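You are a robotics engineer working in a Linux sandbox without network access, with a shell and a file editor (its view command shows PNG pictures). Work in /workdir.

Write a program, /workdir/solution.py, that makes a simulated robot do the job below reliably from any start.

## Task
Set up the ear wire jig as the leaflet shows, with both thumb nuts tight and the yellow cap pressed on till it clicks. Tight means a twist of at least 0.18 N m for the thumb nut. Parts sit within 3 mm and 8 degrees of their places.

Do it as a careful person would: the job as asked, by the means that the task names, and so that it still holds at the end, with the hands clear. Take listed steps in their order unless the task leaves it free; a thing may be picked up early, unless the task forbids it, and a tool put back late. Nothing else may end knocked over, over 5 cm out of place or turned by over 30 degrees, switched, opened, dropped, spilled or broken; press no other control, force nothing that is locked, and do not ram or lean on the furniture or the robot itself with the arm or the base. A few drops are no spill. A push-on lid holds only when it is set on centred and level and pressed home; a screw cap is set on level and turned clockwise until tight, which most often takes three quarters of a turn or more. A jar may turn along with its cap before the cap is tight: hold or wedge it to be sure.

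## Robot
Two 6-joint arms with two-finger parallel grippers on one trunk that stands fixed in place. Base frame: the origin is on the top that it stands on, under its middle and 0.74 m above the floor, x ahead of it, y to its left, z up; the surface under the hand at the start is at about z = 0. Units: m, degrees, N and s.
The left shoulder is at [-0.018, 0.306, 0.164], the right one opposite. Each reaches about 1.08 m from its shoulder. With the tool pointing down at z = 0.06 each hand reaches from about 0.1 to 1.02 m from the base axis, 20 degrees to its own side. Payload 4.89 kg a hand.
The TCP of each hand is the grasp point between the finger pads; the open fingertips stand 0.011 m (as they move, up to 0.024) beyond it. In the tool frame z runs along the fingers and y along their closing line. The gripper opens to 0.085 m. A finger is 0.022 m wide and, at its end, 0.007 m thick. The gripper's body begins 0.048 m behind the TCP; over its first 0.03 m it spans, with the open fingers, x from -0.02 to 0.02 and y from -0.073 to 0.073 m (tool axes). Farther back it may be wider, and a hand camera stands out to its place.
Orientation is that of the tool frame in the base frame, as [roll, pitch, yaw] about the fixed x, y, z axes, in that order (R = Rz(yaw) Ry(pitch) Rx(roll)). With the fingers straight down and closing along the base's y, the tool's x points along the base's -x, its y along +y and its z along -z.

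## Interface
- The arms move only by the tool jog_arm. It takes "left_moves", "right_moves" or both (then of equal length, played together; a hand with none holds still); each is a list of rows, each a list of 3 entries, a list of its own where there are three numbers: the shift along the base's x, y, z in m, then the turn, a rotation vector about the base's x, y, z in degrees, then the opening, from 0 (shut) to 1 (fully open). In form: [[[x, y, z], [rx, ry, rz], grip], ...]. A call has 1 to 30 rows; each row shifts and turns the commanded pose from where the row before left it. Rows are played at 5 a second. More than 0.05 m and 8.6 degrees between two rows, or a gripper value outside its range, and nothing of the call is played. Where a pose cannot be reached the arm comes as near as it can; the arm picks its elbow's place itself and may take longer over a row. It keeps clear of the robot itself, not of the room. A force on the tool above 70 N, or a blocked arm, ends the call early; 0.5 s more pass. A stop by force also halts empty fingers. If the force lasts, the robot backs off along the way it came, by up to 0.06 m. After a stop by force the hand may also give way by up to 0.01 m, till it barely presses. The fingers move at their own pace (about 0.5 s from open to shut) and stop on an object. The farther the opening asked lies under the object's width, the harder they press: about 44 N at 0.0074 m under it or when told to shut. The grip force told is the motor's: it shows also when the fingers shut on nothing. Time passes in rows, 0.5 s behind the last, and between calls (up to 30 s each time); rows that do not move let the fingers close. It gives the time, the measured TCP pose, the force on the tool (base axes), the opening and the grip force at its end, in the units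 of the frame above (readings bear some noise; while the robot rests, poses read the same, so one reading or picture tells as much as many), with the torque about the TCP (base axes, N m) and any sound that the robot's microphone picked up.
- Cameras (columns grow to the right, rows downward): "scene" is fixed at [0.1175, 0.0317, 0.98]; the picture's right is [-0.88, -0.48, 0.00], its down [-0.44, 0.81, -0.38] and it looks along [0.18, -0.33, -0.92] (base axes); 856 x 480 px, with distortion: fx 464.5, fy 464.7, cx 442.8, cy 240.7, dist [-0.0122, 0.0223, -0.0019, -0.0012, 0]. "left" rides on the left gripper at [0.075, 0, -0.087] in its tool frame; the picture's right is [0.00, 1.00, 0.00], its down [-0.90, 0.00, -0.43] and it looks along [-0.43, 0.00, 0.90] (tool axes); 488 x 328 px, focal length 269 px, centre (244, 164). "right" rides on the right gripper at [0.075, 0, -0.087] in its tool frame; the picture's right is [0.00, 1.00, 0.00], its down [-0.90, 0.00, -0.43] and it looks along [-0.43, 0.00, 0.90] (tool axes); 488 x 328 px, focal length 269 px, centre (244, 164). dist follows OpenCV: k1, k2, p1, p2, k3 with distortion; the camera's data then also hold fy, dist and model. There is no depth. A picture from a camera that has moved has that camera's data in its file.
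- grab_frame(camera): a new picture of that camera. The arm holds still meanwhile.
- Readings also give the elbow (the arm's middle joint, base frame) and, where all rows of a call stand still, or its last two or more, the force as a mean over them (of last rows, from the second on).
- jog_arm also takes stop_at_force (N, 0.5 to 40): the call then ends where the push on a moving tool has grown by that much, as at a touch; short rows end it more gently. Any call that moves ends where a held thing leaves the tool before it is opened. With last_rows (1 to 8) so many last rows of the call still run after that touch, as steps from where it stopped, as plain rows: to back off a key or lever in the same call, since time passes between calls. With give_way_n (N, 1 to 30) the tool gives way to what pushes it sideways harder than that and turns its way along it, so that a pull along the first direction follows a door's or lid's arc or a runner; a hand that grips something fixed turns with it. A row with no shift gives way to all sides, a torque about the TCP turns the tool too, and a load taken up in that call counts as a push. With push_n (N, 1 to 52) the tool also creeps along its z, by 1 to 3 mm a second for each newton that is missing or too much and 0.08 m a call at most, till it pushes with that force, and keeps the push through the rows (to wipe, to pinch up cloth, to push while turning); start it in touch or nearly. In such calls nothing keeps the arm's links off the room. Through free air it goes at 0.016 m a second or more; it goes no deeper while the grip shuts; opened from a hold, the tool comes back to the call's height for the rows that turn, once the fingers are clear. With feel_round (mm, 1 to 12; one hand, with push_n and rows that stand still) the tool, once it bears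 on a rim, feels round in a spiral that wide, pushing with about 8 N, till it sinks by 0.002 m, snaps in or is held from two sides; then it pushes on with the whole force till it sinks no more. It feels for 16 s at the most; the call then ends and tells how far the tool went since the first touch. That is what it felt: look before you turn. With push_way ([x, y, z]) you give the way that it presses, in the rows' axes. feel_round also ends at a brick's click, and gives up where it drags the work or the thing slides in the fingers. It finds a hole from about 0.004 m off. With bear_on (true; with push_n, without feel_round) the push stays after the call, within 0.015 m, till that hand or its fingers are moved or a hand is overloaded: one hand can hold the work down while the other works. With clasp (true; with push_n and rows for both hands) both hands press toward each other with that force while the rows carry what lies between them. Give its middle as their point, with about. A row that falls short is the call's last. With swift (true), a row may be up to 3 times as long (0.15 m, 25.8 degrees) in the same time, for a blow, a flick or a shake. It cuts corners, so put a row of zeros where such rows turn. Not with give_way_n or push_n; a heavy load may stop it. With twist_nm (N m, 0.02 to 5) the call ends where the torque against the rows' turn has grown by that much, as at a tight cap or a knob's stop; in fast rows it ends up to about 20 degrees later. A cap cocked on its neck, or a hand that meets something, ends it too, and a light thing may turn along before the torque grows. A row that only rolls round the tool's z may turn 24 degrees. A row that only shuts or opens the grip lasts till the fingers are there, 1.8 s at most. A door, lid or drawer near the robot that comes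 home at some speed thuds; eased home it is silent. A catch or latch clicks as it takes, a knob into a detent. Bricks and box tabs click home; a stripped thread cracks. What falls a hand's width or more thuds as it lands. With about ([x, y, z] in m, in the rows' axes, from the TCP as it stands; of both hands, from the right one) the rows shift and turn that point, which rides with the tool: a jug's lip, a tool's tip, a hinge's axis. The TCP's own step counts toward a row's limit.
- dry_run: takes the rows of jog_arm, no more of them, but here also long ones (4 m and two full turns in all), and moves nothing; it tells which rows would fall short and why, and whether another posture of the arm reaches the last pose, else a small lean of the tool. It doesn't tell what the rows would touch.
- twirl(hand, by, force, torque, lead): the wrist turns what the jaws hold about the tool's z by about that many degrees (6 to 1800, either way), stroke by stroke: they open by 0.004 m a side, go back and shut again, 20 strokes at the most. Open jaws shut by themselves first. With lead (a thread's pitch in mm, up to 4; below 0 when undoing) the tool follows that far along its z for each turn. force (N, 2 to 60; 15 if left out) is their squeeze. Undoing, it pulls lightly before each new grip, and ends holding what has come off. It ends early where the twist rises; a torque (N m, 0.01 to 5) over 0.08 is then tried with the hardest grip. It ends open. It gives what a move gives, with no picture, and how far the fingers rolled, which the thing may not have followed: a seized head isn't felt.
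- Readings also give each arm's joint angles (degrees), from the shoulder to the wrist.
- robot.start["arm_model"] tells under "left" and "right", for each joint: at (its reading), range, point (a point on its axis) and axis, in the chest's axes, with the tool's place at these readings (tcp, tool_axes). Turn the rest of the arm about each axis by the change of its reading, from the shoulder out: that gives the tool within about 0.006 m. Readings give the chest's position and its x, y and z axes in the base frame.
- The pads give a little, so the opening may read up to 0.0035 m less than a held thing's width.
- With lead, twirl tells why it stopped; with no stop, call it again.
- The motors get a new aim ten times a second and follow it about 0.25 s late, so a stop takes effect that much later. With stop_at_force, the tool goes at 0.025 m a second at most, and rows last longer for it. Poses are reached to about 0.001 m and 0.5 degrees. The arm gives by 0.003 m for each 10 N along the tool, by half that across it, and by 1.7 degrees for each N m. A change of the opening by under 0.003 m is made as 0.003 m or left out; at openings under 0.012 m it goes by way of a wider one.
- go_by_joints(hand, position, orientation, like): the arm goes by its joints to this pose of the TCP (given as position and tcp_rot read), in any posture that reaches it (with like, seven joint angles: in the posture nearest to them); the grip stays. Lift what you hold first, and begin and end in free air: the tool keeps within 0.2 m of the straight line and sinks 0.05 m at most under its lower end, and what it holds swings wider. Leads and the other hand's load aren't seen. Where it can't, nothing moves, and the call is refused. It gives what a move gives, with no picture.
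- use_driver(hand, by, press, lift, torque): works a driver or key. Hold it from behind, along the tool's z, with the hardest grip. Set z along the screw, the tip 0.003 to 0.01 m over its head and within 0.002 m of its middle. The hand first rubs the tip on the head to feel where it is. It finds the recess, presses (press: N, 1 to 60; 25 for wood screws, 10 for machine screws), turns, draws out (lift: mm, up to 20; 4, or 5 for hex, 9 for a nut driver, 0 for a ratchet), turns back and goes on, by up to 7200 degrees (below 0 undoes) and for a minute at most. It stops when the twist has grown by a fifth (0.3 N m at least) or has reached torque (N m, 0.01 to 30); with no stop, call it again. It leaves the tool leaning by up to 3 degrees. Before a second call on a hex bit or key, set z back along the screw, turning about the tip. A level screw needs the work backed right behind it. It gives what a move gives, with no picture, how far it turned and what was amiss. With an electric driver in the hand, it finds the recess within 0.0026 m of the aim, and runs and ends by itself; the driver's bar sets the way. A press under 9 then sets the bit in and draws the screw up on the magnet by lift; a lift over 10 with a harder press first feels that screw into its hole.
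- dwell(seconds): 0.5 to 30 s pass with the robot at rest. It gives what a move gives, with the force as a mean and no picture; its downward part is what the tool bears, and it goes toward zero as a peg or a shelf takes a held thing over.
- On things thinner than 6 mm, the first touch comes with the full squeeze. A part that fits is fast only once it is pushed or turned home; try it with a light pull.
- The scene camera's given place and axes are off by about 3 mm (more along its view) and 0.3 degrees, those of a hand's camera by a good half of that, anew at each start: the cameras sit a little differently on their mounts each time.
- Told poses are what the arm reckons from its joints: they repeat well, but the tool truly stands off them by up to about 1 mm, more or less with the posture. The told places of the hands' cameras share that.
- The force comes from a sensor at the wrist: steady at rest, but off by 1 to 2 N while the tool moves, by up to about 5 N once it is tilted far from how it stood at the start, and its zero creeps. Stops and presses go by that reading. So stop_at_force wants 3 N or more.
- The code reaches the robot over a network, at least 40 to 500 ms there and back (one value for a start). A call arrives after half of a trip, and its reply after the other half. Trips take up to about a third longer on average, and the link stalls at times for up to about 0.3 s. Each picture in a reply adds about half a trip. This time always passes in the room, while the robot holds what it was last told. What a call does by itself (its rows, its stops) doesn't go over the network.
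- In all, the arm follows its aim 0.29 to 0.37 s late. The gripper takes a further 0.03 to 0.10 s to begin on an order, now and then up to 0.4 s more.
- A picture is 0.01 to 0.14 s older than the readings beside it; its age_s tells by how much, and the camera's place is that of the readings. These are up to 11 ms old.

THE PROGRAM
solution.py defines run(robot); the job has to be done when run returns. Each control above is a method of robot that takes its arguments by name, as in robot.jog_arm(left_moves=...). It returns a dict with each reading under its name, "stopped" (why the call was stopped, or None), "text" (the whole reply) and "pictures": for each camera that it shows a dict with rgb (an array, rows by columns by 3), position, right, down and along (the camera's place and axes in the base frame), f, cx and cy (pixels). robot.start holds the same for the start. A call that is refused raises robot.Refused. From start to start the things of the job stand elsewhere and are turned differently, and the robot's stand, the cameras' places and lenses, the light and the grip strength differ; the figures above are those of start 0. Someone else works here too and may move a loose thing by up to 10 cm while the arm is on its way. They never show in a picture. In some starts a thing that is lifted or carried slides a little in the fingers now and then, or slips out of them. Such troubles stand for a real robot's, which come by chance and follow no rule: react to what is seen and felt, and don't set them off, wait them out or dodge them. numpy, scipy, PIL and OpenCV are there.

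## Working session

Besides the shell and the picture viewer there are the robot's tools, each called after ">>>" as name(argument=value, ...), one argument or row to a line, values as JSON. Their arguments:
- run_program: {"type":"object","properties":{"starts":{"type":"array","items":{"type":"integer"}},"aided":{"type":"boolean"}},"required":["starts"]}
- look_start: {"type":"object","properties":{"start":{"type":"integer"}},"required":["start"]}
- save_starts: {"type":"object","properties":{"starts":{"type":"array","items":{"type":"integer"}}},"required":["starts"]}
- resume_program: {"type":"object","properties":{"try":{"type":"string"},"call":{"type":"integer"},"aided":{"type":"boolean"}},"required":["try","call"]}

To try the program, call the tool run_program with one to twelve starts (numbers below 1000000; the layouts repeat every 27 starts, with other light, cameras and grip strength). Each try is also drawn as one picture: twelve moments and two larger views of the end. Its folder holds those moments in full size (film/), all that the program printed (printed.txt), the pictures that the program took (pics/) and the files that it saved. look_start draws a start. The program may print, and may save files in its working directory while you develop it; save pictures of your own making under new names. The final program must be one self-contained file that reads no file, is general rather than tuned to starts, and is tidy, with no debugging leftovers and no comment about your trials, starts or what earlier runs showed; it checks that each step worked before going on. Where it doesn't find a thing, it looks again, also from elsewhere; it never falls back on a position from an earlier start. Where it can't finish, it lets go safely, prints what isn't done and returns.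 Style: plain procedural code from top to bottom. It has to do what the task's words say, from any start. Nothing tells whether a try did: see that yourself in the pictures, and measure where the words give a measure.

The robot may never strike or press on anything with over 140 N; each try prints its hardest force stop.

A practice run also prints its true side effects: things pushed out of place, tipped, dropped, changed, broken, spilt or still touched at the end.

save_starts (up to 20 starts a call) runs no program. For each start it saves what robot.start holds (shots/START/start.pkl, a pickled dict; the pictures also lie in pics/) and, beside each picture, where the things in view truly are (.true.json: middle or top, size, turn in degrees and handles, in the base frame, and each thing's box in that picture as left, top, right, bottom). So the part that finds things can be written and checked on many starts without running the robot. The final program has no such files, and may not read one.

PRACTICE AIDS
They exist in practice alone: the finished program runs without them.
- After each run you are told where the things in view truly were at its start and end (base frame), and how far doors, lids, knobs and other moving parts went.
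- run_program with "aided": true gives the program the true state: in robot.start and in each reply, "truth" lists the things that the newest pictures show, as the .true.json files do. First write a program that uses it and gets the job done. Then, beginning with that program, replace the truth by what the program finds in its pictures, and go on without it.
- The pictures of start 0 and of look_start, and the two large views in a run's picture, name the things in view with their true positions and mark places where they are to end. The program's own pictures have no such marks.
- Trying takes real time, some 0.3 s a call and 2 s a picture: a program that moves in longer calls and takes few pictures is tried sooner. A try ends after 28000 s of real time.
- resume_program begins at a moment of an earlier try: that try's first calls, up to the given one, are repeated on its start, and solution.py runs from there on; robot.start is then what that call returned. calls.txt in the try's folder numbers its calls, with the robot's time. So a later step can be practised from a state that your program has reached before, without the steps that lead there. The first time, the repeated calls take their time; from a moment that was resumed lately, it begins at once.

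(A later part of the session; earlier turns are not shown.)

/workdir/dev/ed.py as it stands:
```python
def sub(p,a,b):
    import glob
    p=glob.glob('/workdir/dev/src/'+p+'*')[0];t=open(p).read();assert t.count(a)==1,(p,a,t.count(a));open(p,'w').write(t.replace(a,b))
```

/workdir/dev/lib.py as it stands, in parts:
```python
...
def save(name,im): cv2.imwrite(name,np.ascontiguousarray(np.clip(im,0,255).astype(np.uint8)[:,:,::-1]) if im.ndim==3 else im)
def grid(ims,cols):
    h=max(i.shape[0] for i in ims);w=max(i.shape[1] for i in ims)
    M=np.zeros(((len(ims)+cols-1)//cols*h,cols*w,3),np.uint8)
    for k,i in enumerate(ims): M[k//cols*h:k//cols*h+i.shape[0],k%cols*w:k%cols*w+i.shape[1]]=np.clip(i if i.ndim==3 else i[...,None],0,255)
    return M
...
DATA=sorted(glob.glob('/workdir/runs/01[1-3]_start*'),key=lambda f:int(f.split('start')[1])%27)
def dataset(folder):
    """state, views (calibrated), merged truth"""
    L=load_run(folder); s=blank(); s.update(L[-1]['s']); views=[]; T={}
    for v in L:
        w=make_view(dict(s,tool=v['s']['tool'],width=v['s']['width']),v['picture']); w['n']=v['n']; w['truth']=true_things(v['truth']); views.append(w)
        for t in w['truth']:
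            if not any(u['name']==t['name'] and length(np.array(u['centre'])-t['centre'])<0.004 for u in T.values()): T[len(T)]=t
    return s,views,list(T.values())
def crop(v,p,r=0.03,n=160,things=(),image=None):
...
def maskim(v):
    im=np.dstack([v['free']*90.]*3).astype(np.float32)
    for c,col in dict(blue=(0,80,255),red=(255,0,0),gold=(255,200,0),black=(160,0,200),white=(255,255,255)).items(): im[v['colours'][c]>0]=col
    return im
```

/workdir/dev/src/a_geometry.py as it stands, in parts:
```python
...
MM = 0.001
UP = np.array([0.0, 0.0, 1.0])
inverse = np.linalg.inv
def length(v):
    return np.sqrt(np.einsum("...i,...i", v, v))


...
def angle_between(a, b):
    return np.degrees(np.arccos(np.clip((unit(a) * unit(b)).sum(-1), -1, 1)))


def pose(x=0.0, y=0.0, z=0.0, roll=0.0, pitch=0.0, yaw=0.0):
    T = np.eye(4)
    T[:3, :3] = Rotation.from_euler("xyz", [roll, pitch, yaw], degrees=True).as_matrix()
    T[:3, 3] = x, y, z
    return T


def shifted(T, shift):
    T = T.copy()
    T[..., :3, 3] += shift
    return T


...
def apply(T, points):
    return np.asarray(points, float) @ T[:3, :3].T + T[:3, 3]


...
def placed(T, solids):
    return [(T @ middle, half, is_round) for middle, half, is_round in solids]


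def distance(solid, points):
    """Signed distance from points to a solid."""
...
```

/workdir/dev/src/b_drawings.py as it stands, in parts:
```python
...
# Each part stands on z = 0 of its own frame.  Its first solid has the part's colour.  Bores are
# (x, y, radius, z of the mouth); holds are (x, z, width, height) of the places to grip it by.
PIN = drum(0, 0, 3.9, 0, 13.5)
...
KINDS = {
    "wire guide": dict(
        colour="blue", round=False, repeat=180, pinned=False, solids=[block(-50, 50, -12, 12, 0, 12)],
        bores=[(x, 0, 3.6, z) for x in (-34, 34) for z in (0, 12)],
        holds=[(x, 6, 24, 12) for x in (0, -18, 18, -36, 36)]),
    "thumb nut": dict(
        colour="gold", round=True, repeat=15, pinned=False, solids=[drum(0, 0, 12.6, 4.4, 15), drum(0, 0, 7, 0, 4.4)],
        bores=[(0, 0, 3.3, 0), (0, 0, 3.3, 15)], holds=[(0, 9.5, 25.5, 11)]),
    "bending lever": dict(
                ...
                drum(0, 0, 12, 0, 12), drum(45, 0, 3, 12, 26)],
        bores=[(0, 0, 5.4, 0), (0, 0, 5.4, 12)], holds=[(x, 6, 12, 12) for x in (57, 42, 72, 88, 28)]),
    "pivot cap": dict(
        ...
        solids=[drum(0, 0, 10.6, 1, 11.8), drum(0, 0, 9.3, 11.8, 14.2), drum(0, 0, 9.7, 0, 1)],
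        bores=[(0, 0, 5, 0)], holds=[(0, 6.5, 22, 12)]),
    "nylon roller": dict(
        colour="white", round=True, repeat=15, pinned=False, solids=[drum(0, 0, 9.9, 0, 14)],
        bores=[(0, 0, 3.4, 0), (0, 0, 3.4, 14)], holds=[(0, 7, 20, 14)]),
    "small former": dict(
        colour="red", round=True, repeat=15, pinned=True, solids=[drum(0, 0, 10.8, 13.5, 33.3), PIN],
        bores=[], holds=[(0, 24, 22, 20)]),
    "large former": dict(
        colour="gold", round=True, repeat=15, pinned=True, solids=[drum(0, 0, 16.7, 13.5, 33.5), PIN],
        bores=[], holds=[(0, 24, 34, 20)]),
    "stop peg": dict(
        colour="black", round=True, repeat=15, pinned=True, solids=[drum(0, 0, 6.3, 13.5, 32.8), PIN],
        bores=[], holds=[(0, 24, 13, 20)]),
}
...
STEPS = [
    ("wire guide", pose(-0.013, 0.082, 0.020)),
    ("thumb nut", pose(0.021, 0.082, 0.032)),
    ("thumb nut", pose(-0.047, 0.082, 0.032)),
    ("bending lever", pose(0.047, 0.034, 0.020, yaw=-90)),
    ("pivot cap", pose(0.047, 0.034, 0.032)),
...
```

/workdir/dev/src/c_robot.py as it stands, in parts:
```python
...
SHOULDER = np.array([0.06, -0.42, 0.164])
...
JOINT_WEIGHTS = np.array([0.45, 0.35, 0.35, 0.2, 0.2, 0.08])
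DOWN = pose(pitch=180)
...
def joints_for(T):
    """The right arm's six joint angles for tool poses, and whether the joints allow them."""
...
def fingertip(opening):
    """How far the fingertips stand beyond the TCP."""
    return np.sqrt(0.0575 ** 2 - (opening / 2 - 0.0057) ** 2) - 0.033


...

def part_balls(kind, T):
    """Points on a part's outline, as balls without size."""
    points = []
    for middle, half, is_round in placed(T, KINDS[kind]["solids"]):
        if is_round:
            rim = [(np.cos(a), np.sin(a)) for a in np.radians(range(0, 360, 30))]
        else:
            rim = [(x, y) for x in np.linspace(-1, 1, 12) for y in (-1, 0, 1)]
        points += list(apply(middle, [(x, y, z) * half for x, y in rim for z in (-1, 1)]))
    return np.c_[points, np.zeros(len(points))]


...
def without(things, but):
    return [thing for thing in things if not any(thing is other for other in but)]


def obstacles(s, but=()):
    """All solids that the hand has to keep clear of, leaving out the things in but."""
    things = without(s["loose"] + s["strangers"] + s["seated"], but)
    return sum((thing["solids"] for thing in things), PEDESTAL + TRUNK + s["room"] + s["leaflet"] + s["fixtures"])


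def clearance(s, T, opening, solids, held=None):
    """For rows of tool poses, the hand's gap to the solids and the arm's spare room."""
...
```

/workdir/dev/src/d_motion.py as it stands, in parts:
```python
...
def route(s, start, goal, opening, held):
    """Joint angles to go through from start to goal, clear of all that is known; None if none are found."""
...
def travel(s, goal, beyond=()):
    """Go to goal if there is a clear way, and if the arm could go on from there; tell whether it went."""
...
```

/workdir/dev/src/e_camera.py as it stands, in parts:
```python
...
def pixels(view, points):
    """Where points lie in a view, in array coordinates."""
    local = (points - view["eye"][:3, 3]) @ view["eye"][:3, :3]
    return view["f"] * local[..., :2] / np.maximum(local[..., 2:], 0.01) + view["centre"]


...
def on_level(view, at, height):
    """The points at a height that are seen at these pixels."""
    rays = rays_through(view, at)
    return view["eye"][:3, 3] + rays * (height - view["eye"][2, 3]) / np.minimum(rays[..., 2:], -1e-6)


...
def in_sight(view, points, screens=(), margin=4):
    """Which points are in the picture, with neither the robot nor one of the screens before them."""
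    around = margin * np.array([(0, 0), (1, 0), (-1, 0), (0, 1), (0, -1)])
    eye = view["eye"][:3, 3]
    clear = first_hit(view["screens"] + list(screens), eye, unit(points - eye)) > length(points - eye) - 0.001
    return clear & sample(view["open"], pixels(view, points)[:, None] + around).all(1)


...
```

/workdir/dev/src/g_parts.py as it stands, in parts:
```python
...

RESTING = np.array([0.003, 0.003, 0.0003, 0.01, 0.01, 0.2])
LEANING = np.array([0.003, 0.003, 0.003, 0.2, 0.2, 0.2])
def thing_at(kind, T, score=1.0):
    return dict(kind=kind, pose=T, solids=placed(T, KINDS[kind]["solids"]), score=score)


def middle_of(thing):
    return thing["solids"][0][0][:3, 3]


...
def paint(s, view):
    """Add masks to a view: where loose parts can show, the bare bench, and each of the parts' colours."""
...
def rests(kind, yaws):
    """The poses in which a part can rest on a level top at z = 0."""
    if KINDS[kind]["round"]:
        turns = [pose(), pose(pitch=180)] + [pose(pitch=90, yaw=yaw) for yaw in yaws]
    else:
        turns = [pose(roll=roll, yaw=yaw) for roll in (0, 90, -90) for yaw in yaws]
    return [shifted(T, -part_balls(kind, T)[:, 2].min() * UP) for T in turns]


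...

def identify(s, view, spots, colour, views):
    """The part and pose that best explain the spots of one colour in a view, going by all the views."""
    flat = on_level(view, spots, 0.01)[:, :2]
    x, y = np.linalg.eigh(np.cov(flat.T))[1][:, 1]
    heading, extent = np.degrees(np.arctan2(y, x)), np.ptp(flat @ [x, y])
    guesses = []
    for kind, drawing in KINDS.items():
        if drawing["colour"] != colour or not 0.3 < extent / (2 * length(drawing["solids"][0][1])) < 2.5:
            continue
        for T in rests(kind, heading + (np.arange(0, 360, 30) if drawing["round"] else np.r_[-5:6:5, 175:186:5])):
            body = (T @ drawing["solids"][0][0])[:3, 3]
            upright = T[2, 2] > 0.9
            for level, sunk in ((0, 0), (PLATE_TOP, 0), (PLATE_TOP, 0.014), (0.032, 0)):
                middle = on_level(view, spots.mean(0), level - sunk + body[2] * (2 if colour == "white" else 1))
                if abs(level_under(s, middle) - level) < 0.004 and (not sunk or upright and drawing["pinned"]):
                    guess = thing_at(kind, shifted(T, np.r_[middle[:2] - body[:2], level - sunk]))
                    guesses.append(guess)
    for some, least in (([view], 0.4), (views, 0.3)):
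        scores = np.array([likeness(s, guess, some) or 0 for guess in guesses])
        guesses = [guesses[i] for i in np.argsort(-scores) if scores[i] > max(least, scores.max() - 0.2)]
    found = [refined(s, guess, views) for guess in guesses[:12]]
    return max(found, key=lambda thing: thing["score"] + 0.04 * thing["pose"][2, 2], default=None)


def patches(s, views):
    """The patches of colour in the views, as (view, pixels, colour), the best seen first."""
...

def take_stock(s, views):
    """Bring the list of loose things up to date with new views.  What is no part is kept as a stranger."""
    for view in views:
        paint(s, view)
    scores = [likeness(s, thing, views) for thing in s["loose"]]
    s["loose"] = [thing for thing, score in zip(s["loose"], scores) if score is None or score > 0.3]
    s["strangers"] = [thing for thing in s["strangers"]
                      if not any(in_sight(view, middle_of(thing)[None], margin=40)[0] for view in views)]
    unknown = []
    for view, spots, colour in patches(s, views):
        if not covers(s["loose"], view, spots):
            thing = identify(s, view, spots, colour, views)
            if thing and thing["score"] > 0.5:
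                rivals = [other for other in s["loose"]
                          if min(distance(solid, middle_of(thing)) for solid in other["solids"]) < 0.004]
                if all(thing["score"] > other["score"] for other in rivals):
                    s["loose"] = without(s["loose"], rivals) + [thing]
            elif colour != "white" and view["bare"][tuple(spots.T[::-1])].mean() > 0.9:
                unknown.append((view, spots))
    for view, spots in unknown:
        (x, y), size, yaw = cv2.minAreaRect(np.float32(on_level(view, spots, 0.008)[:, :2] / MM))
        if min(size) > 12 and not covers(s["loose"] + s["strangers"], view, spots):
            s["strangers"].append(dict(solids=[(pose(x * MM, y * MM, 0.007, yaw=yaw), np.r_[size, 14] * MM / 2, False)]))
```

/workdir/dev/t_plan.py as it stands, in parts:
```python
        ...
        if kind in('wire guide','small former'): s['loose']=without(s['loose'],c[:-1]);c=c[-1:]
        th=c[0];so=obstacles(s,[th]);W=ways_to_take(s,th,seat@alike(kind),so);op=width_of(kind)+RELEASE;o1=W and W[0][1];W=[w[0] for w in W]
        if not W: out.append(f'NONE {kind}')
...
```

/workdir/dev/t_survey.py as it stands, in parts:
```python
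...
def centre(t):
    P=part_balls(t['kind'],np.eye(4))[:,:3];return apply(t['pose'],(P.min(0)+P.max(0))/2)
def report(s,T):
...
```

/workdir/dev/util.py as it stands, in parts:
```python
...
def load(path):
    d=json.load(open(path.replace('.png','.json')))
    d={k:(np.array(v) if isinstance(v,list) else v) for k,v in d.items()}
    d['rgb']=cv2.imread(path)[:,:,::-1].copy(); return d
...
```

```bash
cd /workdir && export OMP_NUM_THREADS=1 && cat > dev/src/h_planning.py <<'E'
# ---------------------------------------------------------------- choosing a grip

RELEASE = 0.006


def raised(T):
    return shifted(T, 0.03 * UP)


def backed_off(T):
    """Where the hand waits before it goes by way of raised(T) to a pose, and where it returns to."""
    return shifted(raised(T), -0.025 * T[..., :3, 2])


def alike(kind):
    """The turns that leave a part as it was."""
    return np.array([pose(yaw=yaw) for yaw in range(0, 360, KINDS[kind]["repeat"])])


@functools.cache
def grips(kind):
    """Ways to hold a part: costs, lower for surer ones, tool poses in the part's frame, widths and openings."""
    found = []
    for x, z, yaw, width, height, dislike in KINDS[kind]["holds"]:
        line = np.linspace([x, 0, z - height / 2], [x, 0, z + height / 2], 40) * MM
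        tip = fingertip(width * MM)
        for flip, tilt, past, over in itertools.product((0,) if KINDS[kind]["round"] else (0, 180), range(-170, 181, 10),
                                                        (4.5, 8, 11, 15, 19), (-1.5, 1.8, 3, 5.5)):
            # The fingertip reaches so far past the hold's middle, and stays so far over its lower edge.
            T = pose(pitch=tilt) @ DOWN
            end = np.array([(past - 11 * abs(T[0, 0])) * (1 if tilt < 0 else -1), 0, over + 11 * abs(T[2, 0])])
            T = pose(*line[0], yaw=yaw + flip) @ shifted(T, end * MM - tip * T[:3, 2])
            across, _, along = apply(inverse(T), line).T
            on_pad = (np.abs(across) < 0.011) & (along < tip)
            if height * on_pad.mean() > 5.5:
                cost = 24 / (height * on_pad.mean()) + 80 * abs(across[on_pad].mean()) + dislike
                found += [(cost + extra, T, width * MM, (width + slack) * MM) for slack, extra in ((10, 0), (5, 1.2))]
    return [np.array(column) for column in zip(*found)]


def leaning(T):
    """A cost for tool poses that do not point straight down."""
    lean = angle_between(T[..., :3, 2], -UP)
    return np.where(lean < 72, lean / 25, np.inf)


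def cramped(s, T, opening, solids):
    """For rows of tool poses, a cost for leaning and for want of room on the way down to them."""
    cost = np.where(np.isfinite(leaning(T)), 0.0, np.inf)
    for passing in (T, backed_off(T), shifted(T, 0.012 * UP), raised(T)):
        rows = np.isfinite(cost)
        hand, arm = clearance(s, passing[rows], opening, solids)
        tight = np.maximum(0, 1.3 - hand / 0.004) ** 2 + np.maximum(0, 1.2 - arm / 0.007) ** 2
        cost[rows] = np.where((hand > 0.0012) & (arm > -0.003), np.maximum(cost[rows], tight), np.inf)
    return cost + leaning(T)


def ways_to_take(s, thing, goals, solids):
    """The best ways to take a thing so that it can be set down in one of the goals, each with its cost."""
    costs, in_part, widths, openings = grips(thing["kind"])
    takes = thing["pose"] @ alike(thing["kind"]) @ in_part[:, None]
    puts = goals @ in_part[:, None]
    at_least = costs + leaning(takes).min(1) + leaning(puts).min(1)
    ways = []
    for i in np.argsort(at_least):
        if np.isinf(at_least[i]) or len(ways) > 10 and at_least[i] > ways[0]["cost"]:
            break
        take = cramped(s, takes[i], openings[i], solids)
        if np.isfinite(take).any():
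            put = cramped(s, puts[i], widths[i] + RELEASE, solids)
            swing = length((joints_for(takes[i])[0][:, None] - joints_for(puts[i])[0]) * JOINT_WEIGHTS)
            ways += [dict(cost=cost, tool=T, width=widths[i], opening=openings[i], goals=goals)
                     for cost, T in zip(costs[i] + take + (put + swing / 2).min(1), takes[i]) if np.isfinite(cost)]
            ways.sort(key=lambda way: way["cost"])
    return ways[:30]


def least_cost(ways):
    return ways[0]["cost"] if ways else np.inf


def resting_places(s, kind, solids):
    """Poses for a part on a roomy and handy spot of the bench: a list of upright ones, and one of lying ones."""
    spots = apply(s["jig"], np.mgrid[-0.22:0.15:0.01, -0.3:0.31:0.01, 0:1].reshape(3, -1).T)
    room = np.min([distance(solid, spots) for solid in without(solids, s["room"][:1])], axis=0)
    spot = spots[np.argmax(np.minimum(room, 0.1) - 0.3 * np.maximum(0, 0.45 - length(spots - SHOULDER)))]
    turns = np.array([pose(yaw=yaw) for yaw in range(0, 360, 30)])
    middle = part_balls(kind, np.eye(4))[:, :3].mean(0)
    upright, *lying = [shifted(turns @ shifted(T, -apply(T, middle) * [1, 1, 0]), spot)
                       for T in rests(kind, [0]) if T[2, 2] > -0.5]
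    return lying if KINDS[kind]["pinned"] else [upright] + lying


def plan(s, thing, seats):
    """Ways to take a thing to its seat, or else to a resting place from which that is easier."""
    kind, solids = thing["kind"], obstacles(s, [thing])
    ways = ways_to_take(s, thing, seats, solids)
    if least_cost(ways) > 7:
        for places in resting_places(s, kind, solids):
            onward = np.array([least_cost(ways_to_take(s, thing_at(kind, T), seats, solids)) for T in places])
            for spare in (0.4, 1.5):
                handy = places[(onward < onward.min() + spare) & (onward < least_cost(ways) - 1.5)]
                if len(handy) and (detours := ways_to_take(s, thing, handy, solids)):
                    return detours + ways
    return ways


def stand_over(s, poses, opening, solids):
    """Go to above the handiest of some tool poses that the arm can get to; tell which, or None."""
    cost = cramped(s, poses, opening, solids)
    cost += length((joints_for(poses)[0] - joints_for(s["aim"])[0]) * JOINT_WEIGHTS) / 2
    for i in np.argsort(cost)[:12]:
        if np.isfinite(cost[i]) and travel(s, backed_off(poses[i]), [poses[i]]):
            return poses[i]
    return None


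E
python - <<'E'
exec(open('/workdir/dev/ed.py').read())
sub('b_','holds=[(x, 6, 24, 12) for x in (0, -18, 18, -36, 36)]','holds=[(x, 6, 0, 24, 12, x / 50) for x in (0, 18, 36)]')
sub('b_','holds=[(0, 9.5, 25.5, 11)]','holds=[(0, 9.5, 0, 25.5, 11, 0)]')
sub('b_',' holds=[(x, 6, 12, 12) for x in (57, 42, 72, 88, 28)]','\n        holds=[(x, 6, 0, 12, 12, abs(x - 60) / 40) for x in (32, 45, 60, 74, 88)] + [(45, 19, 90, 6, 14, 2)]')
sub('b_','holds=[(0, 6.5, 22, 12)]','holds=[(0, 6.2, 0, 22, 12, 0)]')
sub('b_','holds=[(0, 7, 20, 14)]','holds=[(0, 7, 0, 20, 14, 0)]')
sub('b_','holds=[(0, 24, 22, 20)]','holds=[(0, 24, 0, 22, 19, 0)]')
sub('b_','holds=[(0, 24, 34, 20)]','holds=[(0, 24, 0, 34, 19, 0)]')
sub('b_','holds=[(0, 24, 13, 20)]','holds=[(0, 24, 0, 13, 19, 0)]')
sub('b_','holds are (x, z, width, height) of the places to grip it by.','holds, the places to grip it by, are (x, z, yaw, width, height, cost).')
sub('g_','turns = [pose(roll=roll, yaw=yaw) for roll in (0, 90, -90) for yaw in yaws]','turns = [pose(yaw=yaw) for yaw in yaws]')
p='/workdir/dev/t_plan.py';t=open(p).read()
t=t[:t.index("        th=c[0];")]+'''        th=c[0];seats=seat@alike(kind)
        for n in range(3):
            so=obstacles(s,[th]);W=plan(s,th,seats);s['loose']=without(s['loose'],[th])
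            if not W: out.append(f'NONE {kind}');break
            w=W[0];op=w['width']+RELEASE
            G=inverse(th['pose'])@w['tool'];puts=w['goals']@G;cp=cramped(s,puts,op,so);P=puts[cp.argmin()]
            a=np.ravel(clearance(s,w['tool'][None],w['opening'],so))*1000;b=np.ravel(clearance(s,P[None],op,so))*1000
            r=route(s,backed_off(w['tool']),backed_off(P),w['width'],dict(kind=kind,pose=inverse(G)))
            l1,l2=angle_between(w['tool'][:3,2],-UP),angle_between(P[:3,2],-UP)
            if l1>31 or l2>31 or r is None or min(a[0],b[0])<1.7 or min(a[1],b[1])<3 or w['cost']>5 or w['goals'] is not seats: out.append(f"{kind.split()[0 if 'former' in kind else -1][:3]}{'' if w['goals'] is seats else '>rest'} c{w['cost']:.1f} {l1:.0f}/{l2:.0f} h{a[0]:.1f},{b[0]:.1f} a{a[1]:.0f},{b[1]:.0f}"+(' NOROUTE' if r is None else ''))
            if w['goals'] is seats: break
            th=thing_at(kind,P@inverse(G));s['loose'].append(th)
        s['seated'].append(thing_at(kind,seat))
    print(k,f'{time.time()-t0:.0f}s',' | '.join(out),flush=True)
'''
open(p,'w').write(t)
E
(python dev/t_plan.py $(seq 0 13) > /tmp/p1.txt 2>&1 & python dev/t_plan.py $(seq 14 26) > /tmp/p2.txt 2>&1; wait); cat /tmp/p1.txt /tmp/p2.txt
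```

```text
0 7s 
1 90s lar>rest c5.5 20/20 h1.4,9.3 a24,33 | lar c5.9 30/60 h6.8,3.8 a33,24 | peg>rest c3.9 10/10 h1.5,1.9 a33,33 | peg c8.9 50/40 h2.0,2.4 a25,33
2 10s lev c6.0 20/20 h10.5,10.4 a30,33 | lar c6.8 33/60 h2.4,3.8 a33,24
3 9s gui c6.2 20/20 h3.7,3.4 a16,33 | sma c5.5 40/40 h13.0,3.8 a14,33
4 110s nut c5.4 30/30 h3.2,4.7 a27,33 | lev c6.5 30/30 h3.1,3.1 a24,33 | NONE stop peg | peg>rest c2.9 0/0 h1.6,1.9 a33,33 | peg c8.9 50/40 h2.0,2.4 a23,28
5 13s lev c6.1 20/20 h3.2,3.1 a8,33 | peg c6.1 40/40 h12.8,3.6 a4,33
6 7s 
7 10s sma c5.5 40/40 h14.4,3.8 a19,33
8 9s sma c5.5 40/40 h18.0,3.8 a8,33
9 10s cap c5.4 20/20 h3.8,4.1 a17,13
10 9s gui c7.0 30/30 h3.7,3.4 a8,33 | peg c5.6 40/40 h17.7,3.6 a16,33
11 9s gui c6.1 20/20 h3.8,3.4 a10,33
12 38s nut c5.3 20/20 h3.3,4.8 a3,33 | sma c5.5 40/40 h18.0,3.8 a21,33 | peg c12.4 60/60 h16.5,2.4 a-1,20
13 45s lev c6.6 30/30 h7.6,10.4 a19,33 | NONE stop peg
14 10s gui c5.1 10/10 h3.8,3.4 a11,33
15 66s cap c5.4 20/20 h3.8,4.1 a18,19 | NONE large former | NONE stop peg
16 34s lar>rest c3.0 15/15 h1.4,5.9 a33,33 | lar c5.9 30/60 h6.8,3.8 a33,24
17 9s cap c6.1 30/30 h3.8,4.0 a14,33 | peg c6.3 40/40 h20.3,4.0 a33,33
18 9s gui c5.3 10/10 h3.8,3.4 a8,33
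19 73s NONE small former | peg c9.6 40/50 h2.0,2.4 a33,24
20 39s cap c6.7 20/20 h2.6,5.8 a31,33 | sma>rest c4.4 15/15 h1.3,1.2 a17,33 | sma c6.5 30/60 h3.4,3.0 a33,24
21 69s nut c5.1 20/20 h3.3,4.8 a4,33 | peg>rest c5.1 10/10 h1.5,1.9 a33,33 | peg c8.9 50/40 h2.0,2.4 a20,33
22 7s 
23 10s 
24 9s 
25 37s cap c6.1 30/30 h3.8,4.0 a10,33 | NONE large former
26 91s sma>rest c4.4 20/20 h3.4,3.1 a3,16 | sma c6.5 30/60 h3.4,3.0 a33,24 | peg>rest c2.9 0/0 h2.1,1.9 a33,33 | peg c8.9 50/40 h2.0,2.4 a25,13
```

```bash
cd /workdir && export OMP_NUM_THREADS=1 && cat > /tmp/t.py <<'E'
__name__='x';exec(open('/workdir/dev/t_survey.py').read())
ims=[];found={}
for k in map(int,sys.argv[2:]):
    s,V,T=dataset(DATA[k]);take_stock(s,V[2:]);print(k,report(s,T),flush=True)
    pickle.dump(s,open(f'/tmp/det{k}.pkl','wb'))
    for t in T:
        if t['name'] in KINDS and t['tilt']>45:
            p=np.array(t['centre']);v=min([v for v in V[2:] if in_sight(v,p[None],margin=30)[0]] or V[2:],key=lambda v:length(v['eye'][:3,3]-p))
            im=crop(v,p,0.055,260,s['loose']);cv2.putText(im,f"{k} {t['name']}",(3,14),0,.45,(255,0,255),1);ims.append(im)
pickle.dump(ims,open(sys.argv[1],'wb'))
E
(python /tmp/t.py /tmp/a.pkl $(seq 0 13) > /tmp/p1.txt 2>&1 & python /tmp/t.py /tmp/b.pkl $(seq 14 26) > /tmp/p2.txt 2>&1; wait); cat /tmp/p1.txt /tmp/p2.txt; python -c "
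exec(open('/workdir/dev/lib.py').read())
save('/tmp/m.png',grid(pickle.load(open('/tmp/a.pkl','rb'))+pickle.load(open('/tmp/b.pkl','rb')),6))"
```

```text
0 low 0.75 strangers 5 FALSE nylon roller 0.50 [207. 508.  10.]
1 low 0.70 strangers 4 off wire guide 7.3 tilt 0/0 0.71; FALSE nylon roller 0.59 ladybird eye; FALSE nylon roller 0.54 ladybird eye; FALSE stop peg 0.55 [158. 477.  -0.]; FALSE nylon roller 0.58 [203. 506.  10.]
2 low 0.60 strangers 2 off large former 1.2 tilt 91/90 0.60; FALSE small former 0.53 [-62. 495.  -0.]; FALSE nylon roller 0.53 ladybird head; FALSE nylon roller 0.52 ladybird eye
3 low 0.71 strangers 7 FALSE nylon roller 0.51 [209. 496.  10.]
4 low 0.70 strangers 2 off wire guide 6.8 tilt 0/0 0.72; FALSE nylon roller 0.54 ladybird eye
5 low 0.66 strangers 9 MISS wire guide [0.194, 0.035, 0.006] t0; MISS wire guide [0.14, 0.084, 0.006] t0; MISS wire guide [0.126, 0.097, 0.006] t0; FALSE nylon roller 0.52 [208. 509.  10.]; FALSE nylon roller 0.55 [235. 496.  10.]
6 low 0.73 strangers 6 
7 low 0.70 strangers 7 off wire guide 3.5 tilt 0/0 0.70; FALSE nylon roller 0.52 [  -8. -110.   10.]
8 low 0.68 strangers 4 off wire guide 6.4 tilt 1/0 0.68; FALSE nylon roller 0.58 [  -8. -124.   10.]; FALSE stop peg 0.55 ladybird spot; FALSE nylon roller 0.51 ladybird collar; FALSE nylon roller 0.59 [217. 501.  10.]; FALSE nylon roller 0.56 [224. 119.  10.]; FALSE nylon roller 0.50 [229. 502.  10.]
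9 low 0.64 strangers 3 off wire guide 6.9 tilt 1/0 0.64; FALSE nylon roller 0.51 ladybird eye; FALSE nylon roller 0.52 ladybird head; FALSE nylon roller 0.74 ladybird eye
10 low 0.71 strangers 6 off wire guide 6.2 tilt 1/0 0.71
11 low 0.68 strangers 6 FALSE nylon roller 0.59 ladybird eye; FALSE nylon roller 0.51 [209. 499.  10.]
12 low 0.68 strangers 7 off wire guide 7.9 tilt 1/0 0.68; FALSE nylon roller 0.56 [202. 506.  10.]
13 low 0.74 strangers 6 off wire guide 6.7 tilt 0/0 0.74; FALSE stop peg 0.54 ladybird spot; FALSE nylon roller 0.58 [204. 513.  10.]; FALSE nylon roller 0.57 [-82. 511.  10.]; FALSE nylon roller 0.54 [228. 502.  10.]
14 low 0.71 strangers 7 
15 low 0.68 strangers 2 MISS large former [0.365, -0.692, 0.017] t90; off wire guide 7.1 tilt 1/0 0.68; FALSE thumb nut 0.51 large former; FALSE nylon roller 0.50 [ 89. 426.  10.]; FALSE nylon roller 0.54 ladybird eye; FALSE nylon roller 0.68 [ 87. 468.  10.]
16 low 0.57 strangers 5 off bending lever 1.3 tilt 1/0 0.57; FALSE nylon roller 0.51 [207. 509.  10.]; FALSE nylon roller 0.51 [235. 150.  10.]
17 low 0.69 strangers 6 MISS wire guide [0.433, -0.203, 0.006] t0; off pivot cap 3.2 tilt 0/0 0.87; FALSE wire guide 0.60 wire guide; FALSE stop peg 0.52 ladybird head; FALSE nylon roller 0.51 ladybird eye; FALSE nylon roller 0.55 [204. 516.  10.]
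18 low 0.67 strangers 2 off wire guide 6.1 tilt 1/0 0.67; FALSE nylon roller 0.51 ladybird head; FALSE nylon roller 0.54 ladybird eye
19 low 0.51 strangers 6 off stop peg 1.0 tilt 0/0 0.51; off stop peg 0.9 tilt 90/90 0.63; FALSE nylon roller 0.54 [210. 498.  10.]
20 low 0.74 strangers 6 
21 low 0.64 strangers 8 off stop peg 12.7 tilt 90/81 0.65; off bending lever 1.6 tilt 1/2 0.64; FALSE nylon roller 0.55 ladybird eye; FALSE nylon roller 0.54 ladybird eye; FALSE nylon roller 0.52 [207. 509.  10.]
22 low 0.68 strangers 3 off wire guide 6.0 tilt 0/0 0.68; MISS stop peg [0.177, -0.749, 0.007] t90
23 low 0.69 strangers 5 off wire guide 7.0 tilt 1/0 0.69; FALSE nylon roller 0.53 ladybird eye; FALSE nylon roller 0.50 ladybird eye; FALSE stop peg 0.52 [159. 475.   0.]; FALSE nylon roller 0.52 [217. 504.  10.]
24 low 0.69 strangers 5 off wire guide 6.5 tilt 1/0 0.69; FALSE nylon roller 0.55 [208. 511.  10.]; FALSE nylon roller 0.51 [  62. -238.   10.]
25 low 0.52 strangers 5 off large former 2.4 tilt 91/90 0.52; FALSE nylon roller 0.53 ladybird eye; FALSE nylon roller 0.58 ladybird eye; FALSE stop peg 0.54 [240. 503.   6.]; FALSE stop peg 0.51 ladybird spot
26 low 0.59 strangers 5 off small former 1.5 tilt 1/0 0.59; MISS small former [0.162, -0.3, 0.011] t90; FALSE nylon roller 0.54 [209. 496.  10.]
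```

View /tmp/m.png

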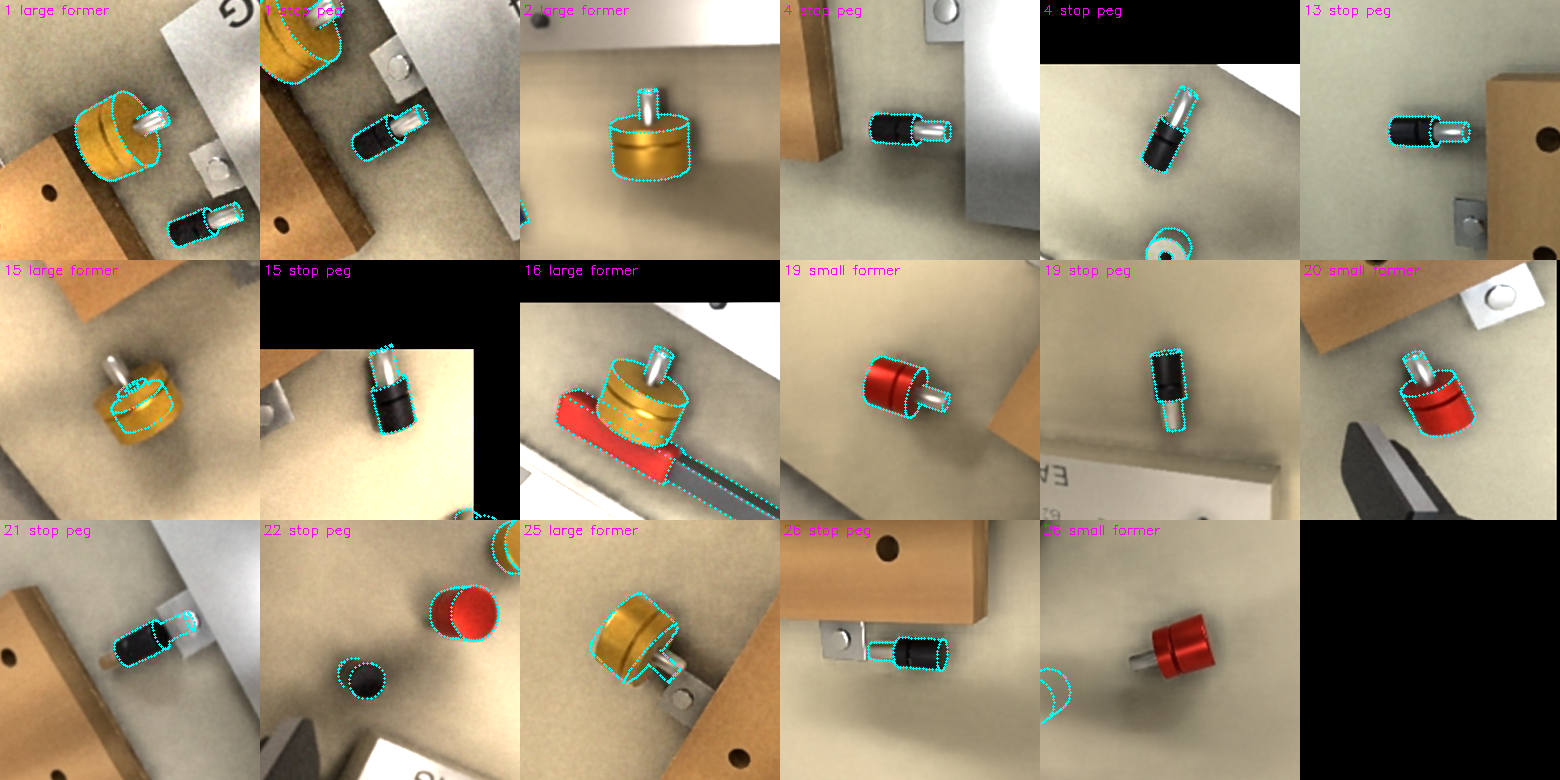

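```bash
cd /workdir && export OMP_NUM_THREADS=1 && cat > /tmp/t2.py <<'E'
__name__='x';exec(open('/workdir/dev/t_plan.py').read())
import warnings;warnings.simplefilter('ignore')
def why(k,kind,n=0):
    s=pickle.load(open(f'/tmp/det{k}.pkl','rb'));s['seated']=[];s['loose']=[t for t in s['loose'] if t['kind']!='nylon roller']
    for kd,seat in STEPS:
        if kd==kind:break
        s['seated'].append(thing_at(kd,s['jig']@seat));s['loose']=[t for t in s['loose'] if t['kind']!=kd]
    th=[t for t in s['loose'] if t['kind']==kind and t['pose'][2,2]<.5][n];so=obstacles(s,[th]);print(k,kind,(inverse(s['jig'])@th['pose'])[:3,2:].T.ravel())
    c,G,w,o=grips(kind);tab={}
    pl=resting_places(s,kind,so)[0];print(' spot',(inverse(s['jig'])@pl[0])[:3,3], [round(least_cost(ways_to_take(s,thing_at(kind,T),s['jig']@seat@alike(kind),so)),1) for T in pl])
    for ci,g,oi,wi in zip(c,G,o,w):
        tk=th['pose']@alike(kind)@g
        if np.isinf(leaning(tk).min()):continue
        tilt=round(np.degrees(np.arctan2(-g[0,2],-g[2,2])))
        a=np.isfinite(cramped(s,tk,oi,so)).any();b=np.isfinite(cramped(s,pl@g,wi+RELEASE,so)).any()
        h,ar=clearance(s,tk,oi,so)
        r=tab.setdefault(tilt,[0,0,0,0,-1,-1]);r[0]+=1;r[1]+=int(a);r[2]+=int(b);r[3]+=int(a and b);r[4]=max(r[4],round(float(h.max()),4));r[5]=max(r[5],round(float(ar.max()),4))
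    print({a:b for a,b in tab.items() if 50<abs(a)<130})
why(19,'small former');why(25,'large former');why(13,'stop peg');why(4,'stop peg',0);why(4,'stop peg',1);why(15,'stop peg')
E
python /tmp/t2.py | sed 's/np.float64//g'
```

```text
19 small former [-0.9605 -0.2783 -0.0017 -0.0791 -0.3169  0.0107]
 spot [-0.1051  0.29    0.0108] [(7.0), (7.1), (7.1), (7.1), (7.0), (7.7), (7.3), (6.9), (6.9), (6.9), (7.0), (7.0)]
{-120: [40, 4, 16, 4, 0.0068, 0.0176], -110: [40, 0, 16, 0, -1, -0.0225], -100: [40, 0, 16, 0, -1, -0.036], -90: [40, 0, 16, 0, -1, -0.0577], -80: [40, 0, 16, 0, -1, -0.0562], -70: [38, 0, 14, 0, -1, -0.0587], -60: [36, 0, 12, 0, -1, -0.0633], 60: [36, 0, 0, 0, -1, -0.0633], 70: [38, 0, 0, 0, -1, -0.0587], 80: [40, 0, 0, 0, -1, -0.0562], 90: [40, 0, 0, 0, -1, -0.0577], 100: [40, 0, 0, 0, -1, -0.036], 110: [40, 0, 0, 0, -1, -0.0225], 120: [40, 4, 0, 0, 0.0068, 0.0176]}
25 large former [-0.9858  0.1675 -0.0131 -0.0767 -0.2315  0.0165]
 spot [0.0749 0.2699 0.0167] [(6.6), (6.0), (5.9), (5.9), (5.9), (5.9), (5.9), (5.9), (5.8), (5.8), (5.8), (6.6)]
{-120: [40, 28, 32, 28, 0.0129, 0.033], -110: [40, 0, 32, 0, 0.0055, 0.033], -100: [40, 16, 32, 16, 0.0056, 0.0213], -90: [40, 28, 32, 28, 0.0128, 0.0232], -80: [40, 24, 32, 24, 0.0128, 0.0016], -70: [38, 0, 30, 0, -1, -0.0452], -60: [36, 0, 28, 0, -1, -0.0489], 60: [36, 0, 0, 0, -1, -0.0489], 70: [38, 0, 0, 0, -1, -0.0452], 80: [40, 24, 0, 0, 0.0128, 0.0016], 90: [40, 28, 0, 0, 0.0128, 0.0232], 100: [40, 16, 0, 0, 0.0056, 0.0213], 110: [40, 0, 0, 0, 0.0055, 0.033], 120: [40, 28, 0, 0, 0.0129, 0.033]}
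13 stop peg [-0.9991 -0.0412 -0.0014 -0.0719 -0.2008  0.0063]
 spot [0.0451 0.27   0.0063] [(9.6), (8.9), (8.9), (8.9), (8.9), (8.9), (9.0), inf, inf, (8.9), (8.8), (9.6)]
{-120: [40, 8, 8, 8, 0.002, 0.033], -110: [40, 0, 8, 0, -0.0023, 0.0097], -100: [40, 0, 8, 0, 0.002, -0.0028], -90: [40, 8, 8, 8, 0.002, 0.0155], -80: [40, 0, 8, 0, 0.002, -0.0045], -70: [38, 0, 6, 0, -1, -0.0366], -60: [36, 0, 4, 0, -1, -0.0476], 60: [36, 0, 0, 0, -1, -0.0476], 70: [38, 0, 0, 0, -1, -0.0366], 80: [40, 0, 0, 0, 0.002, -0.0045], 90: [40, 8, 0, 0, 0.002, 0.0155], 100: [40, 0, 0, 0, 0.002, -0.0028], 110: [40, 0, 0, 0, -0.0023, 0.0097], 120: [40, 8, 0, 0, 0.002, 0.033]}
4 stop peg [ 0.9999 -0.0106  0.0006  0.083  -0.0026  0.0059]
 spot [0.1151 0.29   0.0063] [(9.6), (8.9), (8.9), (8.9), (8.9), (9.0), (10.7), (10.6), (8.9), (8.8), (9.6), (10.6)]
{-120: [40, 8, 8, 8, 0.0017, 0.033], -110: [40, 8, 8, 8, 0.0017, 0.033], -100: [40, 8, 8, 8, 0.0017, 0.033], -90: [40, 8, 8, 8, 0.0017, 0.033], -80: [40, 8, 8, 8, 0.0017, 0.033], -70: [38, 6, 6, 6, 0.0017, 0.033], -60: [36, 4, 4, 4, 0.0017, 0.0225], 60: [36, 0, 0, 0, -0.0156, 0.0225], 70: [38, 0, 0, 0, -0.0017, 0.033], 80: [40, 8, 0, 0, 0.0017, 0.033], 90: [40, 8, 0, 0, 0.0017, 0.033], 100: [40, 8, 0, 0, 0.0017, 0.033], 110: [40, 8, 0, 0, 0.0017, 0.033], 120: [40, 8, 0, 0, 0.0017, 0.033]}
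4 stop peg [ 0.0069 -1.      0.0016  0.0374 -0.1221  0.0062]
 spot [0.1151 0.29   0.0063] [(9.6), (8.9), (8.9), (8.9), (8.9), (9.0), (10.7), (10.6), (8.9), (8.8), (9.6), (10.6)]
{-120: [40, 0, 8, 0, -0.0028, 0.033], -110: [40, 0, 8, 0, 0.0005, 0.033], -100: [40, 6, 8, 6, 0.002, 0.033], -90: [40, 8, 8, 8, 0.002, 0.033], -80: [40, 8, 8, 8, 0.002, 0.033], -70: [38, 6, 6, 6, 0.002, 0.033], -60: [36, 4, 4, 4, 0.002, 0.033], 60: [36, 4, 0, 0, 0.002, 0.033], 70: [38, 6, 0, 0, 0.002, 0.033], 80: [40, 8, 0, 0, 0.002, 0.033], 90: [40, 8, 0, 0, 0.002, 0.033], 100: [40, 6, 0, 0, 0.002, 0.033], 110: [40, 0, 0, 0, 0.0005, 0.033], 120: [40, 0, 0, 0, -0.0028, 0.033]}
15 stop peg [ 0.9975 -0.0707 -0.0025  0.0639 -0.1955  0.006 ]
 spot [0.0351 0.28   0.0063] [(9.8), (8.9), (8.9), (8.9), (8.9), (8.9), (9.0), inf, inf, (8.9), (8.8), (9.6)]
{-120: [40, 0, 8, 0, -1, -0.0202], -110: [40, 0, 8, 0, 0.0018, -0.005], -100: [40, 8, 8, 8, 0.0018, 0.024], -90: [40, 8, 8, 8, 0.0017, 0.033], -80: [40, 8, 8, 8, 0.0017, 0.033], -70: [38, 6, 6, 6, 0.0017, 0.033], -60: [36, 4, 4, 4, 0.0017, 0.033], 60: [36, 4, 0, 0, 0.0017, 0.033], 70: [38, 6, 0, 0, 0.0017, 0.033], 80: [40, 8, 0, 0, 0.0017, 0.033], 90: [40, 8, 0, 0, 0.0017, 0.033], 100: [40, 8, 0, 0, 0.0018, 0.024], 110: [40, 0, 0, 0, 0.0018, -0.005], 120: [40, 0, 0, 0, -1, -0.0202]}
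```

```bash
cd /workdir && export OMP_NUM_THREADS=1 && python - <<'E'
exec(open('/workdir/dev/ed.py').read())
sub('g_','RESTING = np.array([0.003, 0.003, 0.0003, 0.01, 0.01, 0.2])','RESTING = np.array([0.003, 0.003, 0.0002, 0.001, 0.001, 0.2])')
sub('g_','''                    guess = thing_at(kind, shifted(T, np.r_[middle[:2] - body[:2], level - sunk]))
                    guesses.append(guess)
''','''                    guess = shifted(T, np.r_[middle[:2] - body[:2], level - sunk])
                    if colour != "white":
                        guess = shifted(guess, middle - on_level(view, centroid(view, kind, guess), middle[2]))
                    guesses.append(thing_at(kind, guess))
''')
sub('g_','''def identify(s,''','''def centroid(view, kind, T):
    """The middle of the patch that a part's coloured body makes in a view."""
    rim = rim_points(placed(T, KINDS[kind]["solids"][:1]))
    moments = cv2.moments(cv2.convexHull(np.float32(pixels(view, rim))))
    return np.array([moments["m10"], moments["m01"]]) / moments["m00"]


def identify(s,''')
sub('c_','''def part_balls(kind, T):
    """Points on a part's outline, as balls without size."""
    points = []
    for middle, half, is_round in placed(T, KINDS[kind]["solids"]):
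''','''def rim_points(solids):
    """Points round the upper and lower rims of solids."""
    points = []
    for middle, half, is_round in solids:
''')
sub('c_','''    return np.c_[points, np.zeros(len(points))]
''','''    return np.array(points)


def part_balls(kind, T):
    """A part's outline, as balls without size."""
    return np.pad(rim_points(placed(T, KINDS[kind]["solids"])), ((0, 0), (0, 1)))
''')
sub('g_','''def take_stock(s, views):''','''def enter(s, thing):
    """List a thing as loose, unless its place is better explained by one that is listed."""
    rivals = [other for other in s["loose"] if min(distance(solid, middle_of(thing)) for solid in other["solids"]) < 0.004]
    if all(thing["score"] > other["score"] for other in rivals):
        s["loose"] = without(s["loose"], rivals) + [thing]


def take_stock(s, views):''')
sub('g_','''                rivals = [other for other in s["loose"]
                          if min(distance(solid, middle_of(thing)) for solid in other["solids"]) < 0.004]
                if all(thing["score"] > other["score"] for other in rivals):
                    s["loose"] = without(s["loose"], rivals) + [thing]
''','''                enter(s, thing)
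''')
E
cat > dev/t_close.py <<'E'
# identification from scratch, from the two nearest unlike views of each part
__name__='x';exec(open('/workdir/dev/t_survey.py').read())
ims=[];S={}
for k in map(int,sys.argv[2:]):
    s,V,T=dataset(DATA[k]);[paint(s,v) for v in V[2:]]
    for t in T:
        if t['name'] not in KINDS and t['name'] not in('ladybird eye','ladybird spot'): continue
        p=np.array(t['centre'])
        W=sorted([v for v in V[2:] if in_sight(v,p[None],s['room']+s['leaflet'],margin=25)[0] and any(u['name']==t['name'] and length(p-u['centre'])<.002 for u in v['truth'])],key=lambda v:length(v['eye'][:3,3]-p))
        if not W: continue
        W=W[:1]+[v for v in W if angle_between(v['eye'][:3,3]-p,W[0]['eye'][:3,3]-p)>20][:1]
        F=[]
        for v,spots,c in patches(s,W):
            if length(on_level(v,spots.mean(0),0.012)-p)<(0.09 if 'lever' in t['name'] else 0.03):
                u=identify(s,v,spots,c,W)
                if u and length(centre(u)-p)<0.025: F.append(u)
        u=max(F,key=lambda u:u['score'],default=None)
        S.setdefault(t['name'],[]).append(round(float(u['score']),2) if u else 0)
        if t['name'] in KINDS: bad=not u or u['kind']!=t['name'] or length(centre(u)-p)>0.002 or u['score']<0.62 or abs(angle_between(u['pose'][:3,2],UP)-t['tilt'])>15
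        else: bad=u and u['score']>0.62
        if bad:
            msg=f"{k} {t['name'][:9]} "+(f"{u['kind'][:7]} {u['score']:.2f} {length(centre(u)-p)*1000:.1f}" if u else '')
            for v in (W*2)[:2]: ims+=[crop(v,p,0.1 if 'lever' in t['name'] else .06 if 'guide' in t['name'] else 0.03,130,[u] if u else [],im) for im in(None,maskim(v))]
            ims[-4:]=[np.hstack(ims[-4:])];cv2.putText(ims[-1],msg,(3,12),0,.45,(255,0,255),1)
pickle.dump((ims,S),open(sys.argv[1],'wb'))
E
cat > dev/close.sh <<'E'
cd /workdir; export OMP_NUM_THREADS=1
(python dev/t_close.py /tmp/a.pkl $(seq 0 13) & python dev/t_close.py /tmp/b.pkl $(seq 14 26); wait); python -c "
exec(open('/workdir/dev/lib.py').read())
a,b=pickle.load(open('/tmp/a.pkl','rb')),pickle.load(open('/tmp/b.pkl','rb'));save('/tmp/m.png',grid(a[0]+b[0],3))
for k in a[1]: print(k,np.percentile(a[1][k]+b[1].get(k,[]),[0,10,50,90,100]))"
E
bash dev/close.sh
```

```text
large former [0.5   0.746 0.83  0.88  0.89 ]
small former [0.64  0.748 0.84  0.9   0.92 ]
stop peg [0.39 0.76 0.86 0.9  0.93]
wire guide [0.69  0.724 0.855 0.93  0.96 ]
bending lever [0.46  0.514 0.72  0.808 0.85 ]
nylon roller [0.44  0.798 0.88  0.93  0.94 ]
thumb nut [0.63  0.743 0.835 0.88  0.9  ]
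pivot cap [0.72  0.726 0.81  0.86  0.9  ]
ladybird eye [0.   0.   0.45 0.54 0.59]
ladybird spot [0.41  0.417 0.46  0.533 0.56 ]
```

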